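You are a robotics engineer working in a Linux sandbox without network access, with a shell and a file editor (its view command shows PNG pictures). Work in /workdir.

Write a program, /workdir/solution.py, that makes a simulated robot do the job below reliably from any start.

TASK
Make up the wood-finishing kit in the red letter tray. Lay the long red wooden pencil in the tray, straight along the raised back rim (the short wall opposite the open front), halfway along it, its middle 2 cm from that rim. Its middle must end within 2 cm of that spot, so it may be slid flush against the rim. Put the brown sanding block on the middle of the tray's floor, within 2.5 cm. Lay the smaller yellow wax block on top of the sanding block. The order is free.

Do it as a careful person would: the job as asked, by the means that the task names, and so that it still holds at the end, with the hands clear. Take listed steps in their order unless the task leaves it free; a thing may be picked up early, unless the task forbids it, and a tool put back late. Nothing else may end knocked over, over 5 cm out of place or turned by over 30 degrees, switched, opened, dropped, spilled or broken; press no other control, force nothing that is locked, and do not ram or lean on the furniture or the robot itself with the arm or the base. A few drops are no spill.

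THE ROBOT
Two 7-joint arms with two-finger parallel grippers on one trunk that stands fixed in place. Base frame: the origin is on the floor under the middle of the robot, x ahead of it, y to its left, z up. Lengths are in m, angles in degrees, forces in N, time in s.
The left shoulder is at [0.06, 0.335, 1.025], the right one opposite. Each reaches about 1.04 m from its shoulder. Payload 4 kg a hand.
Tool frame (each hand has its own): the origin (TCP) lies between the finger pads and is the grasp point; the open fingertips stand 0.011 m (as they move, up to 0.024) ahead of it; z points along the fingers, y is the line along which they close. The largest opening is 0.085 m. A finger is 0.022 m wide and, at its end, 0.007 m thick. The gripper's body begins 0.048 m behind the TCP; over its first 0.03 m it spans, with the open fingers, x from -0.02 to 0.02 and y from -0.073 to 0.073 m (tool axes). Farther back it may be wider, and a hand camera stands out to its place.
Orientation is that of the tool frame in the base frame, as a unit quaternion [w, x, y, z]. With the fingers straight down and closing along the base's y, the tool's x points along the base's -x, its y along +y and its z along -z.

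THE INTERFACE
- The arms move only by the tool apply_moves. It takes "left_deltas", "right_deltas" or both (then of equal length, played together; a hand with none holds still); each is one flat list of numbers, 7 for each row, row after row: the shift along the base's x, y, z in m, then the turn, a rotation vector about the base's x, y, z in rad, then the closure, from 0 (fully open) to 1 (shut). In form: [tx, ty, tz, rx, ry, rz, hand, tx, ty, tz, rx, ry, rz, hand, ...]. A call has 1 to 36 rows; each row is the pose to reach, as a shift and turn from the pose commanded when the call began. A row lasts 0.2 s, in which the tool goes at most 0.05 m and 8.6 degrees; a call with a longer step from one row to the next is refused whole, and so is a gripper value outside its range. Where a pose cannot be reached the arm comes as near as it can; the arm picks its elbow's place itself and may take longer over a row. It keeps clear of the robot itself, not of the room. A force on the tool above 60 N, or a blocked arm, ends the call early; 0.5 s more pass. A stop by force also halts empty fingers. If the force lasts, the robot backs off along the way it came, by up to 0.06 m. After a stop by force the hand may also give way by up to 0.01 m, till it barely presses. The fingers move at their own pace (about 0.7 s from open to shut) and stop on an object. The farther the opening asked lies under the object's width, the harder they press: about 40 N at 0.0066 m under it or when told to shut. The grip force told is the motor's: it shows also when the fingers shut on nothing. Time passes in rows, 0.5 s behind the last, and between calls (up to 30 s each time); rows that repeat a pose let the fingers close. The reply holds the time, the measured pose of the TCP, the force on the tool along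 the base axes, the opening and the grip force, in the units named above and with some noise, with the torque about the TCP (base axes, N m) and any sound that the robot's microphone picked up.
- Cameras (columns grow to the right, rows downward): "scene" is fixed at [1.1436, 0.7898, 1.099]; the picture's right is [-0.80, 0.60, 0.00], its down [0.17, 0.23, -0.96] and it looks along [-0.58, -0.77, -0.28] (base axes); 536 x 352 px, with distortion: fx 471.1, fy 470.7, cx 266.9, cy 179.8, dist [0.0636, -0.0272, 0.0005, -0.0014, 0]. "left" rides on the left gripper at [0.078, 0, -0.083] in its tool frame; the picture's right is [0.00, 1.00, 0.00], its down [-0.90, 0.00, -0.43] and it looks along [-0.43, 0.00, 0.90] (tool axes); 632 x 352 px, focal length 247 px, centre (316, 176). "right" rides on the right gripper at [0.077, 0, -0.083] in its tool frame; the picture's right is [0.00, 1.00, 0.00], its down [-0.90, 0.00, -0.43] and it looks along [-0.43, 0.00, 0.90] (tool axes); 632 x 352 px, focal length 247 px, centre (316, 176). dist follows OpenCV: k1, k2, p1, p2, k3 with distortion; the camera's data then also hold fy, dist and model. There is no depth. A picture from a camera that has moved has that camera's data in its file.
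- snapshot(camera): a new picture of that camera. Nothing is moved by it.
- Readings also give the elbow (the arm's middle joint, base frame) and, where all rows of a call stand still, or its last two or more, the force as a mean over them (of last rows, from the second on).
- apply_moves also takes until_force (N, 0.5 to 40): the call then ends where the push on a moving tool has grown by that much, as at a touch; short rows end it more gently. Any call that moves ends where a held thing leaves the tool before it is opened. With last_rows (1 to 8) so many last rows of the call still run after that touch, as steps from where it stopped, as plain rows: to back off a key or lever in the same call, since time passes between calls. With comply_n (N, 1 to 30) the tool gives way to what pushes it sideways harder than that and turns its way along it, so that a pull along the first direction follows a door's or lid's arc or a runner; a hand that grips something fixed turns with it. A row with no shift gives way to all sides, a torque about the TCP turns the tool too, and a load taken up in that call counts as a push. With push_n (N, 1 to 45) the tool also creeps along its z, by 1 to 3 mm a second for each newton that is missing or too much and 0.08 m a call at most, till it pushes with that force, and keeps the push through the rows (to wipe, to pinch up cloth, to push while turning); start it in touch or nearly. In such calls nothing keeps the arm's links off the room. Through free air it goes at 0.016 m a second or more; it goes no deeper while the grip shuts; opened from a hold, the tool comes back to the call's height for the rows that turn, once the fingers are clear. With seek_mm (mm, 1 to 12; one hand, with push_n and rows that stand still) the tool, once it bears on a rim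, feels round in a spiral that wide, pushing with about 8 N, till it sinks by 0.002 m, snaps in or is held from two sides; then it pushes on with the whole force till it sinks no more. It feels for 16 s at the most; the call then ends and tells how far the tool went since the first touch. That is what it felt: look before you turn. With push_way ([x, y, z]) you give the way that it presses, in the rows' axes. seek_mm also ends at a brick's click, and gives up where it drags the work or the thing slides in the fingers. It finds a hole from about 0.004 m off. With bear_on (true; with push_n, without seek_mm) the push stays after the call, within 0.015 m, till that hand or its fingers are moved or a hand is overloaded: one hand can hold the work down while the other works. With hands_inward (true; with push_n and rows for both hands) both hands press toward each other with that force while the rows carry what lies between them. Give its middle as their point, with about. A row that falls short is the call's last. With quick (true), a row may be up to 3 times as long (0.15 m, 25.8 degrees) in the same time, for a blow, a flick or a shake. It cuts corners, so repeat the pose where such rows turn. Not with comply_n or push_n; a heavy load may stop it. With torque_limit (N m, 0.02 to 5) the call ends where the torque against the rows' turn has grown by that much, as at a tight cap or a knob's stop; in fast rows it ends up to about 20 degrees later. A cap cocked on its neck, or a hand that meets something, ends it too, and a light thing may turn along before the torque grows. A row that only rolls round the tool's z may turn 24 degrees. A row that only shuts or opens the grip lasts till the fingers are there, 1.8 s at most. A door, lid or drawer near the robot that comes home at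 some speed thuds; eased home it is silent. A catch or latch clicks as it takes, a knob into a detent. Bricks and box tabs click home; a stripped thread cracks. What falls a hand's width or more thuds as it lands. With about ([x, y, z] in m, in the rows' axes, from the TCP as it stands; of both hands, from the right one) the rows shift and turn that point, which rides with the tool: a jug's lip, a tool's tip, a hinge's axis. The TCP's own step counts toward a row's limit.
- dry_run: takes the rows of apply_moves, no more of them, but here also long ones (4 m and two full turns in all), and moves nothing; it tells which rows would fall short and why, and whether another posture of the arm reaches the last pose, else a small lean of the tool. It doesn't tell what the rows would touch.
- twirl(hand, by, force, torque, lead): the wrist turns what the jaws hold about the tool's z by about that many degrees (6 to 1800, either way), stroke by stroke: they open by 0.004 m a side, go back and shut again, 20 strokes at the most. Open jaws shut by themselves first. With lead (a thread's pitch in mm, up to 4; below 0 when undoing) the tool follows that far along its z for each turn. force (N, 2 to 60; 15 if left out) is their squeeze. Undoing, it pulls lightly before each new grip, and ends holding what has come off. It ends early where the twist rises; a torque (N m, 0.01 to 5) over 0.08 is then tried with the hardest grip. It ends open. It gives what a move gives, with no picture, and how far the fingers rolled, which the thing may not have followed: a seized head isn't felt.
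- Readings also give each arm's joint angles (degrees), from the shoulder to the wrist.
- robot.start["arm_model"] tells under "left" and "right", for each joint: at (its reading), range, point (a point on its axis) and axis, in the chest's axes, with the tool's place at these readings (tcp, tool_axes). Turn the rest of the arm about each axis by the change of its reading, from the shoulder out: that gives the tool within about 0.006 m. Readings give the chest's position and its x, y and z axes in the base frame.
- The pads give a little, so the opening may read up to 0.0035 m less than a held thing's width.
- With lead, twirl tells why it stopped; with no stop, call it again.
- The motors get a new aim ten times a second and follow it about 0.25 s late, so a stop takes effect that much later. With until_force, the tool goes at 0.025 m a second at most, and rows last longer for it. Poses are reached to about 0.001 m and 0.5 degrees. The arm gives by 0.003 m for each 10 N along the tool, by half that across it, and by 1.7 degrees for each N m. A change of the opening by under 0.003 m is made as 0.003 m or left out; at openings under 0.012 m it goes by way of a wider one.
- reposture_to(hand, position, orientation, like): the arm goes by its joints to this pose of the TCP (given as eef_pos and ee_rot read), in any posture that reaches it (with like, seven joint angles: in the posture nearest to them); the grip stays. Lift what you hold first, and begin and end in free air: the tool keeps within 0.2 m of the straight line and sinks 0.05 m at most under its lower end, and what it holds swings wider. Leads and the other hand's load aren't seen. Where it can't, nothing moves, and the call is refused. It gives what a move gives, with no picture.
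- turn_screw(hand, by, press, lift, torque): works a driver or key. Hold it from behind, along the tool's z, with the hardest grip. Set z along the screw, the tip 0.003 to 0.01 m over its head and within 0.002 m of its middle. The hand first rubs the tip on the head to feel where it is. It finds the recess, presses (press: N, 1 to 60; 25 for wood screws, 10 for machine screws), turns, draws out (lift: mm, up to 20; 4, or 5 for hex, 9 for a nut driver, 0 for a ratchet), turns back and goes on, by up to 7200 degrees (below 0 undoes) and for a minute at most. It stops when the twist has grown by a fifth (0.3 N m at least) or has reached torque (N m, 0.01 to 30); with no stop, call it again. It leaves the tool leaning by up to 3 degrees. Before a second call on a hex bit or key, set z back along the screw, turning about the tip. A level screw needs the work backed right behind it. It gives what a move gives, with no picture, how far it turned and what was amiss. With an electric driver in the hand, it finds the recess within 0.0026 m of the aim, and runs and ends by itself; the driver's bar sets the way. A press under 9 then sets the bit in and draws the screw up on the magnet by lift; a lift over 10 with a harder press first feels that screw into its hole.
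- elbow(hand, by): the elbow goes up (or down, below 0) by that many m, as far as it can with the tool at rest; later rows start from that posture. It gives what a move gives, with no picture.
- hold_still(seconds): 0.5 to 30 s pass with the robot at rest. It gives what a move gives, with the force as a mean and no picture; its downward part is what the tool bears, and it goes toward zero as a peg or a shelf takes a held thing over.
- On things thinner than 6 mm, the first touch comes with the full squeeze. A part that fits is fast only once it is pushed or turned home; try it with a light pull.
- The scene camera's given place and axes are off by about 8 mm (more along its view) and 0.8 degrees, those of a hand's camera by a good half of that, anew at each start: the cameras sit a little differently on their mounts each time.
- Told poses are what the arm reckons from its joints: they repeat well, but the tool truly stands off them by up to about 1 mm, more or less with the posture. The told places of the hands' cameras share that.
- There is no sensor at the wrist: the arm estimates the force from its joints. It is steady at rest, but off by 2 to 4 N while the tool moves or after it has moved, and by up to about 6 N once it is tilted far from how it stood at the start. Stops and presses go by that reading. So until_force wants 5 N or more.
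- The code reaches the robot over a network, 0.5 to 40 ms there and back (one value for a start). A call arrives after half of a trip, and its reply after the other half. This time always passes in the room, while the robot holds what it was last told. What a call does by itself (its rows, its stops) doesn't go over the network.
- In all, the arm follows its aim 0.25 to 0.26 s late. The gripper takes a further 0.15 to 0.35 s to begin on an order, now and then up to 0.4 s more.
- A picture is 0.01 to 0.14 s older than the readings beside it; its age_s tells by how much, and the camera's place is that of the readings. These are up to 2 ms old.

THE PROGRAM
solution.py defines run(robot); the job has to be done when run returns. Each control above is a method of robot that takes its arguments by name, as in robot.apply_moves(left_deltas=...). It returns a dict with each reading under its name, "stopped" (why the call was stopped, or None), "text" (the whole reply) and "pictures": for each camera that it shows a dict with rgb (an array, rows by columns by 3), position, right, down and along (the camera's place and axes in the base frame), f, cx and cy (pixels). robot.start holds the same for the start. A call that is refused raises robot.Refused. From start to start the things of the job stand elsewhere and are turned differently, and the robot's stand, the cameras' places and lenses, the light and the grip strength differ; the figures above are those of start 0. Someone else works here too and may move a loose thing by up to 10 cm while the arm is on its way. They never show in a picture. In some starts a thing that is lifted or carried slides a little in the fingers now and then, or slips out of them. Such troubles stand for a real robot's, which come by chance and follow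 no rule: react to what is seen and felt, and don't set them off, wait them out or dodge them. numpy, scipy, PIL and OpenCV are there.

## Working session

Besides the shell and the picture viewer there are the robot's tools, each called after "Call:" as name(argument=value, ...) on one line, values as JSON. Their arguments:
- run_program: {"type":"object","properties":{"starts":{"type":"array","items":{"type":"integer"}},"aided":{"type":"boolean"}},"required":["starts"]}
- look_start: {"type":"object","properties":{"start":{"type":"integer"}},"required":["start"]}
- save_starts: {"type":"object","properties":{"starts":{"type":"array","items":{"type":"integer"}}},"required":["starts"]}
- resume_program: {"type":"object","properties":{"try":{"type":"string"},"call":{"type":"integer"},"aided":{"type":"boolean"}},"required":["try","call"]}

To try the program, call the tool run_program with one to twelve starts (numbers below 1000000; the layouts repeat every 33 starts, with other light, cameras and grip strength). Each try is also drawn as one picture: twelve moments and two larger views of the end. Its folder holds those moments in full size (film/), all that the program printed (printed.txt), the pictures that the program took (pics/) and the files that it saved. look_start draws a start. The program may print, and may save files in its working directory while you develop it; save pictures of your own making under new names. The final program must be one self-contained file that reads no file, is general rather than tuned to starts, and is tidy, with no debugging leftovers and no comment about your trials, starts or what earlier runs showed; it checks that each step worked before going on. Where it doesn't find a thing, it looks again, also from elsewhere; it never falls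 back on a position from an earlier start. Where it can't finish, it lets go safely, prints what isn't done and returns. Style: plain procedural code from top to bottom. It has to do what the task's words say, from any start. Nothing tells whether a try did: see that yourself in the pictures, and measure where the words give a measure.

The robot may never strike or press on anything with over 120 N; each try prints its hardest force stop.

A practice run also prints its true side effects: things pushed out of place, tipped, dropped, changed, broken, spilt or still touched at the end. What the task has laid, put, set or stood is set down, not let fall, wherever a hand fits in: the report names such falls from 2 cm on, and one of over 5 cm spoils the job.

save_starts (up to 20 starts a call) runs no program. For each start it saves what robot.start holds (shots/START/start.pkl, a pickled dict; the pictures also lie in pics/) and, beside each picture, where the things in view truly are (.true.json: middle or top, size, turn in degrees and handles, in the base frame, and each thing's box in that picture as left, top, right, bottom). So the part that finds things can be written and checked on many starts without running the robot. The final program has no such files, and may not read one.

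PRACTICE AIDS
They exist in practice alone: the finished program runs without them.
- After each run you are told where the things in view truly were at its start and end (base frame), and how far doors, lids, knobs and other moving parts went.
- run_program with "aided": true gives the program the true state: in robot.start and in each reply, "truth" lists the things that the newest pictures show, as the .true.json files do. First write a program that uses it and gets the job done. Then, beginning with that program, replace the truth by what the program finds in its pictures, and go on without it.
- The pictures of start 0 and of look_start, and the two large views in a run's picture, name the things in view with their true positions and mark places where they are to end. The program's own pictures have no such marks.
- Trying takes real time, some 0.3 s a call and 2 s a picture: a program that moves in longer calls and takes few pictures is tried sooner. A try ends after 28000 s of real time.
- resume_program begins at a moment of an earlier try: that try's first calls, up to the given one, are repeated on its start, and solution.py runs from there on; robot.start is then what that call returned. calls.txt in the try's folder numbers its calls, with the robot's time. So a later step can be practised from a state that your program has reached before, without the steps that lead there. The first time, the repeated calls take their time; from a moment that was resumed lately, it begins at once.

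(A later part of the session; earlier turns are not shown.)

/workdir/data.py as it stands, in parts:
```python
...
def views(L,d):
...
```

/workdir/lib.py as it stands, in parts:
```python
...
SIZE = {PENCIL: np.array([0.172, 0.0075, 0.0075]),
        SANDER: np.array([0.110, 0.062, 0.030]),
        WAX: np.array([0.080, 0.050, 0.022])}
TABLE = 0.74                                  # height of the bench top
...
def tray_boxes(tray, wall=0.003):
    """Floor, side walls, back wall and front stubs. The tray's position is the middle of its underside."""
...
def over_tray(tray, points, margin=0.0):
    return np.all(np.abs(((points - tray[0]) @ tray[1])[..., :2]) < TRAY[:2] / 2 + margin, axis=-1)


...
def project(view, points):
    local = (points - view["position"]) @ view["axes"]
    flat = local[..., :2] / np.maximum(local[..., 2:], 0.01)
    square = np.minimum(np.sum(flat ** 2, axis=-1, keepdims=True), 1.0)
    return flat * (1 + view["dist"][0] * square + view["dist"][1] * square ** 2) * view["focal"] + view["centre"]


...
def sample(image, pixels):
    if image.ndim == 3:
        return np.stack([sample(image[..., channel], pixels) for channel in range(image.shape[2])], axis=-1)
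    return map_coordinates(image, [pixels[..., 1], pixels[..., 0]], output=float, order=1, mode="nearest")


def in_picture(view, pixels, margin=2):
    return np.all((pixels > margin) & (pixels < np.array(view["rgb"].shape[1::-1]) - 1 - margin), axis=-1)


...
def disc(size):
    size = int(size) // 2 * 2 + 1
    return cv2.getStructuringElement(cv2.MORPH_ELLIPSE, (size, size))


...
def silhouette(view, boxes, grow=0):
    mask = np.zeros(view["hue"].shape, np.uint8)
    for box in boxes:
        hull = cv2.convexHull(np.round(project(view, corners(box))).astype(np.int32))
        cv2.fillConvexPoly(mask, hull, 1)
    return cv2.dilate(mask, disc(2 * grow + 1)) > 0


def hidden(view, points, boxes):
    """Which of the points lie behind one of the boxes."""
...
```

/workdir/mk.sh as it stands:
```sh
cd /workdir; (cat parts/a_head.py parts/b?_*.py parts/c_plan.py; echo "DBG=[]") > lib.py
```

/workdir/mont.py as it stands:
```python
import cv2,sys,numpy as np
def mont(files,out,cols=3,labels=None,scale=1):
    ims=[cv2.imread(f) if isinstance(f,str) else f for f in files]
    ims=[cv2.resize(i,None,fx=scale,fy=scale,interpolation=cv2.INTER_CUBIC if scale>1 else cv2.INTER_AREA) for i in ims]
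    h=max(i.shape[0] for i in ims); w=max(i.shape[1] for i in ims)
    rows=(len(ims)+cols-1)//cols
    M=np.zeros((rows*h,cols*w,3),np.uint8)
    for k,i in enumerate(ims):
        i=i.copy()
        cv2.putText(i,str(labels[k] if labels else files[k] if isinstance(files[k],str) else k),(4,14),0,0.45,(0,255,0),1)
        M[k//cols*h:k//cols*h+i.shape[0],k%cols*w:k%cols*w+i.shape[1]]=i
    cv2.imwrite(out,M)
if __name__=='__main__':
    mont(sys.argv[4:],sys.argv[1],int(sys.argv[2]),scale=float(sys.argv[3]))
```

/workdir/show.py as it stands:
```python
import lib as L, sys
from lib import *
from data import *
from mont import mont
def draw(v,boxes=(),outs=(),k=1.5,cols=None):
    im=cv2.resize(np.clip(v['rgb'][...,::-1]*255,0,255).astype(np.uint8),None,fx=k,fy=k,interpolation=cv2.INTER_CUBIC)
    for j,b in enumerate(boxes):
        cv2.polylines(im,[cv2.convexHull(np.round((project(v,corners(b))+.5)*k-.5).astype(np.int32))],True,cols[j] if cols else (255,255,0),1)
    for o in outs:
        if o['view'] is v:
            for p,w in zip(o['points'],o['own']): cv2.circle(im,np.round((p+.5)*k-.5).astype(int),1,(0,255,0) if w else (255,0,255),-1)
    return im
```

View /workdir/v/m.png

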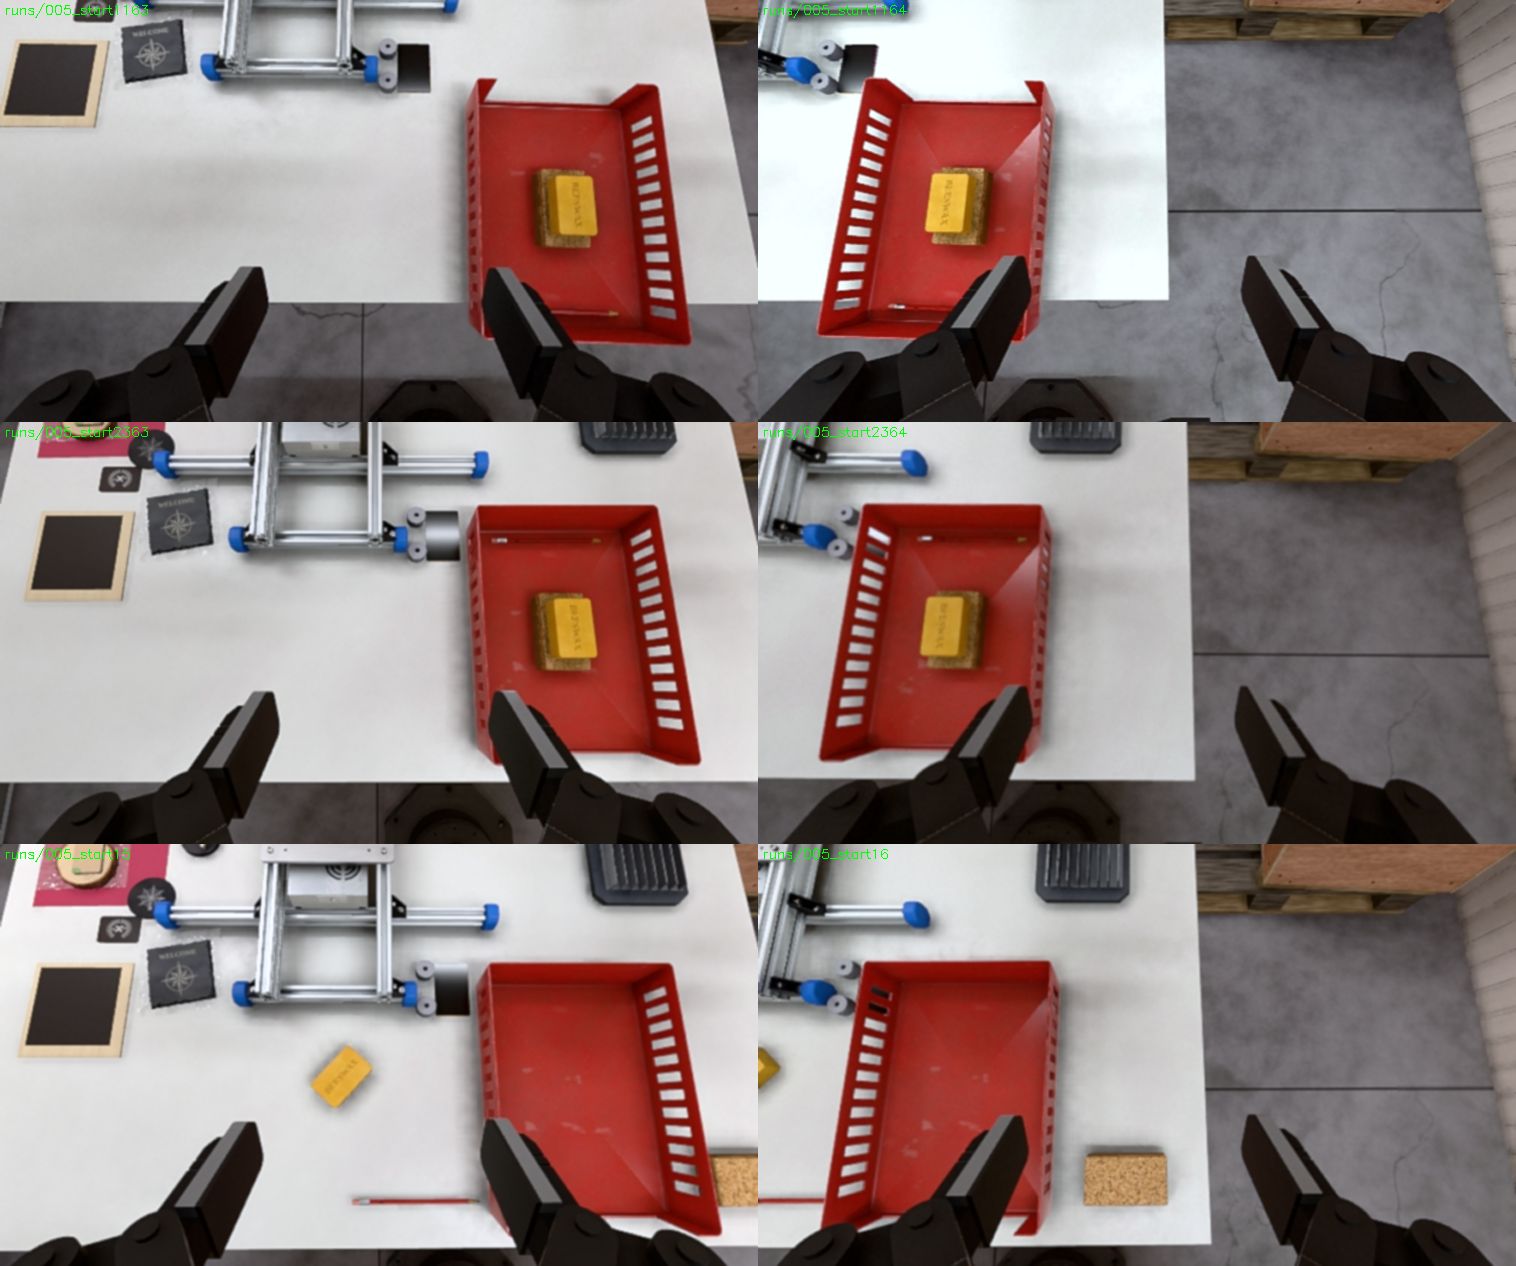

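```bash
cd /workdir && cat parts/exp.py | head -40; cat runs/005_start1/printed.txt | tail -30
```

```text
def clutter_cost(job, points): return 0.0
NAMES={'pencil':PENCIL,'sanding block':SANDER,'beeswax block':WAX}
def see(job,cam):
    r=job['robot'].snapshot(camera=cam)
    for t in r['truth']:
        if t['name'] in NAMES: job['things'][NAMES[t['name']]]=(np.array(t['centre']),turn_about(2,t['yaw']))
        if t['name']=='offcut tray': job['tray']=(np.array([*t['top'][:2],TABLE]),turn_about(2,t['yaw']+90))
def lookout(job,hand):
    c=job['tray'][0] if job['tray'] is not None else np.array([0.71,0,0])
    return np.array([c[0]-0.09,c[1]+0.26*SIDE[hand],1.07]),orientation(hand,np.array([0,-np.radians(35),0]),180)
def park(job,hand):
    p=tool_pose(job,hand)
    move(job,hand,[at_height(p,max(p[0][2],TABLE+0.16)),lookout(job,hand)],OPEN)

def st(job,n,tag):
    see(job,'left'); see(job,'right')
    old=job.setdefault('old',{}).get(n,0); job['old'][n]=job['things'][n][0]; print(tag,n[:4],np.round(job['things'][n][0]-old,3),round(heading(job['things'][n][1][:,0])),'tray',job['tray'][0][:2])
def shove(job,h,n,point,vec,axes,opening,lift,tag,**kw):
    sp=hand_spheres(opening); w=sp[:,:3]@axes.T; low=w[:,2]-sp[:,3]; k=low<low.min()+0.0005
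    off=w[k].mean(0); off[2]=low.min()
    g=(point-off,axes)
    move(job,h,[at_height(tool_pose(job,h),max(0.87,tool_pose(job,h)[0][2])),at_height(g,0.87),shifted(g,UP*0.012)],opening)
    move(job,h,[shifted(g,-UP*0.012)],opening,0.002,until_force=6)
    z=tool_pose(job,h)[0][2]-g[0][2]
    p=shifted(tool_pose(job,h),UP*lift)
    move(job,h,[p,shifted(p,np.array(vec))],opening,0.005,**kw); f=job['readings'][h+'_wrist_force']
    shift(job,h,UP*0.09,opening,0.02)
    st(job,n,f'{tag} {vec} dz {z:.4f} f {f}')
def transfer(job,n,dx=0,dy=0):
    plan=plan_transfer(job,n,['right' if n==SANDER else 'left']); h=plan['hand']
    g=grasp_pose(n,job['things'][n],plan,plan['take_roll'])
    move(job,h,[shifted(g,UP*0.1),shifted(g,UP*0.015)],plan['opening'])
    move(job,h,[g],plan['opening'],0.005); set_grip(job,h,0)
    put=grasp_pose(n,shifted(goal_pose(job,n,plan['put_spin']),np.array([dx,dy,0])),plan,plan['put_roll'])
    move(job,h,[at_height(g,0.85),at_height(put,0.85),shifted(put,UP*0.015)],0)
    move(job,h,[shifted(put,UP*0.003)],0,0.004); o=release_opening(n,plan); set_grip(job,h,o)
    p=tool_pose(job,h); p=shifted(p,-p[1][:,2]*0.03+UP*0.005)
    move(job,h,[p,shifted(p,UP*0.08)],o,0.012); st(job,n,'put')
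def run(robot):
    job={'robot':robot,'readings':robot.start,'things':{},'tray':None}
pencil {'spin': 180.0, 'pitch': 0.0, 'offset': 0.0, 'width': 0.007, 'hand': 'left', 'take_roll': 0.0, 'opening': 0.032, 'put_spin': 180.0, 'put_roll': 30.0, 'cost': 1.029}
touch -0.0022
width 0.0067
LOST stopped in row 14 (left hand): the held thing left the tool; the commanded pose is now the measured one
pencil {'spin': 180.0, 'pitch': 10.0, 'offset': -0.015, 'width': 0.007, 'hand': 'left', 'take_roll': 4.0, 'opening': 0.032, 'put_spin': 180.0, 'put_roll': 30.0, 'cost': 4.024}
touch -0.0022
width 0.0067
LOST stopped in row 4 (left hand): the held thing left the tool; the commanded pose is now the measured one
pencil {'spin': 180.0, 'pitch': 10.0, 'offset': -0.015, 'width': 0.007, 'hand': 'left', 'take_roll': 4.0, 'opening': 0.032, 'put_spin': 180.0, 'put_roll': 30.0, 'cost': 3.951}
touch -0.0024
width 0.0067
LOST stopped in row 3 (left hand): the held thing left the tool; the commanded pose is now the measured one
pencil {'spin': 180.0, 'pitch': 10.0, 'offset': -0.015, 'width': 0.007, 'hand': 'left', 'take_roll': 4.0, 'opening': 0.032, 'put_spin': 180.0, 'put_roll': 30.0, 'cost': 4.107}
touch -0.0021
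width 0.0064
touch -0.0035 [0.9, 1.5, 2.9]
sanding block {'spin': 0.0, 'pitch': 0.0, 'offset': 0.0, 'width': 0.062, 'hand': 'right', 'take_roll': 0.0, 'opening': 0.085, 'put_spin': 180.0, 'put_roll': 0.0, 'cost': 0.003}
MOVED at close
sanding block {'spin': 0.0, 'pitch': 0.0, 'offset': 0.0, 'width': 0.062, 'hand': 'right', 'take_roll': 0.0, 'opening': 0.085, 'put_spin': 180.0, 'put_roll': 0.0, 'cost': 0.003}
width 0.0621
LOST stopped in row 10 (right hand): the held thing left the tool; the commanded pose is now the measured one
sanding block None
```

```bash
cd /workdir && cat > parts/b4_bench.py <<'E'

# ---------------------------------------------------------------- mapping the bench

CELL = 0.005
MAP = np.stack(np.meshgrid(np.arange(0.25, 1.15, CELL), np.arange(-0.8, 0.8, CELL), TABLE), axis=-1)[:, :, 0]


def on_map(image, points):
    return sample(image, np.atleast_2d((points - MAP[0, 0])[..., :2]) / CELL)


def distance_inside(mask):
    return cv2.distanceTransform(mask.astype(np.uint8), cv2.DIST_L2, 5) * CELL


def bare_bench(view):
    """The pixels of the plain, white areas."""
    shade = cv2.GaussianBlur(np.log(view["value"] + 0.05), (0, 0), 1.2)
    plain = (cv2.morphologyEx(shade, cv2.MORPH_GRADIENT, disc(3)) < 0.06) & (view["saturation"] < 0.2)
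    count, labels = cv2.connectedComponents(plain.astype(np.uint8), connectivity=4)
    areas = np.bincount(labels.ravel(), minlength=count)
    values = np.bincount(labels.ravel(), view["value"].ravel(), count) / np.maximum(areas, 1) * (areas > 300)
    return (plain & (values > 0.8 * values.max())[labels]).astype(np.uint8)


def map_bench(job, views):
    """Maps how far each spot lies inside the bench's edge, and which spots something covers."""
    bare, seen = over_tray(job["tray"], MAP, 0.02), np.zeros(MAP.shape[:2], bool)
    for view in views:
        pixels = project(view, MAP)
        screened = silhouette(view, tray_boxes(job["tray"]), 7) | cv2.dilate(view["fingers"], disc(13))
        visible = in_picture(view, pixels) & (sample(screened, pixels) == 0)
        bare |= visible & (sample(bare_bench(view), pixels) > 0.5)
        seen |= visible
    joined = bare | (~seen & over_tray(job["tray"], MAP, 0.08))
    labels = cv2.connectedComponents(cv2.morphologyEx(joined.astype(np.uint8), cv2.MORPH_OPEN, disc(5)))[1]
    bare &= labels == np.median(labels[over_tray(job["tray"], MAP)])
    bench = np.zeros(bare.shape, np.uint8)
    cv2.fillConvexPoly(bench, cv2.convexHull(cv2.findNonZero(bare.astype(np.uint8))), 1)
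    job["inside edge"] = distance_inside(bench) - distance_inside(bench == 0)
    job["covered"] = seen & ~bare & (job["inside edge"] > 0.015)


def map_clutter(job, views):
    """Maps how far each spot lies from the things that are no part of the kit."""
    kit = [(*pose, SIZE[name] + 0.024) for name, pose in job["things"].items() if pose is not None]
    clutter = job["covered"] & ~np.any([hidden(view, MAP, kit) for view in views], axis=0)
    job["clear"] = distance_inside(cv2.morphologyEx(clutter.astype(np.uint8), cv2.MORPH_OPEN, disc(3)) == 0)

E
sh mk.sh; cat > /tmp/m2.py <<'E'
import sys; sys.path.insert(0,'/workdir')
from show import *
import time
ims=[];lab=[]
for d in sys.argv[1:]:
    E=views(L,d)
    P=[(a,b) for a,b in zip(E,E[1:]) if a['cam']=='left' and b['cam']=='right' and b['i']==a['i']+1 and min(a['rd']['left_eef_pos'][2],a['rd']['right_eef_pos'][2])>1.0]
    a,b=P[0]; V=[a['view'],b['view']]
    job={'tray':b['P']['tray'],'things':{n:b['P'][n] for n in SIZE}}
    t=time.time(); map_bench(job,V); map_clutter(job,V); print(time.time()-t)
    top=np.where((MAP[...,1:2]>job['tray'][0][1]),sample(V[0]['rgb'],project(V[0],MAP)),sample(V[1]['rgb'],project(V[1],MAP)))
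    im=np.clip(top[...,::-1]*255,0,255).astype(np.uint8)
    im[np.abs(job['inside edge'])<0.006]=(0,255,0); im[job['clear']==0]=im[job['clear']==0]//2+np.array([127,0,127],np.uint8)
    ims.append(np.ascontiguousarray(im.transpose(1,0,2)[::-1,::-1])); lab.append(d)
mont(ims,'v/m.png',3,lab,scale=1.6)
E
python3 /tmp/m2.py runs/005_*
```

```text
0.10493993759155273
0.09588241577148438
0.09419775009155273
0.09486269950866699
0.09111237525939941
0.09376025199890137
```

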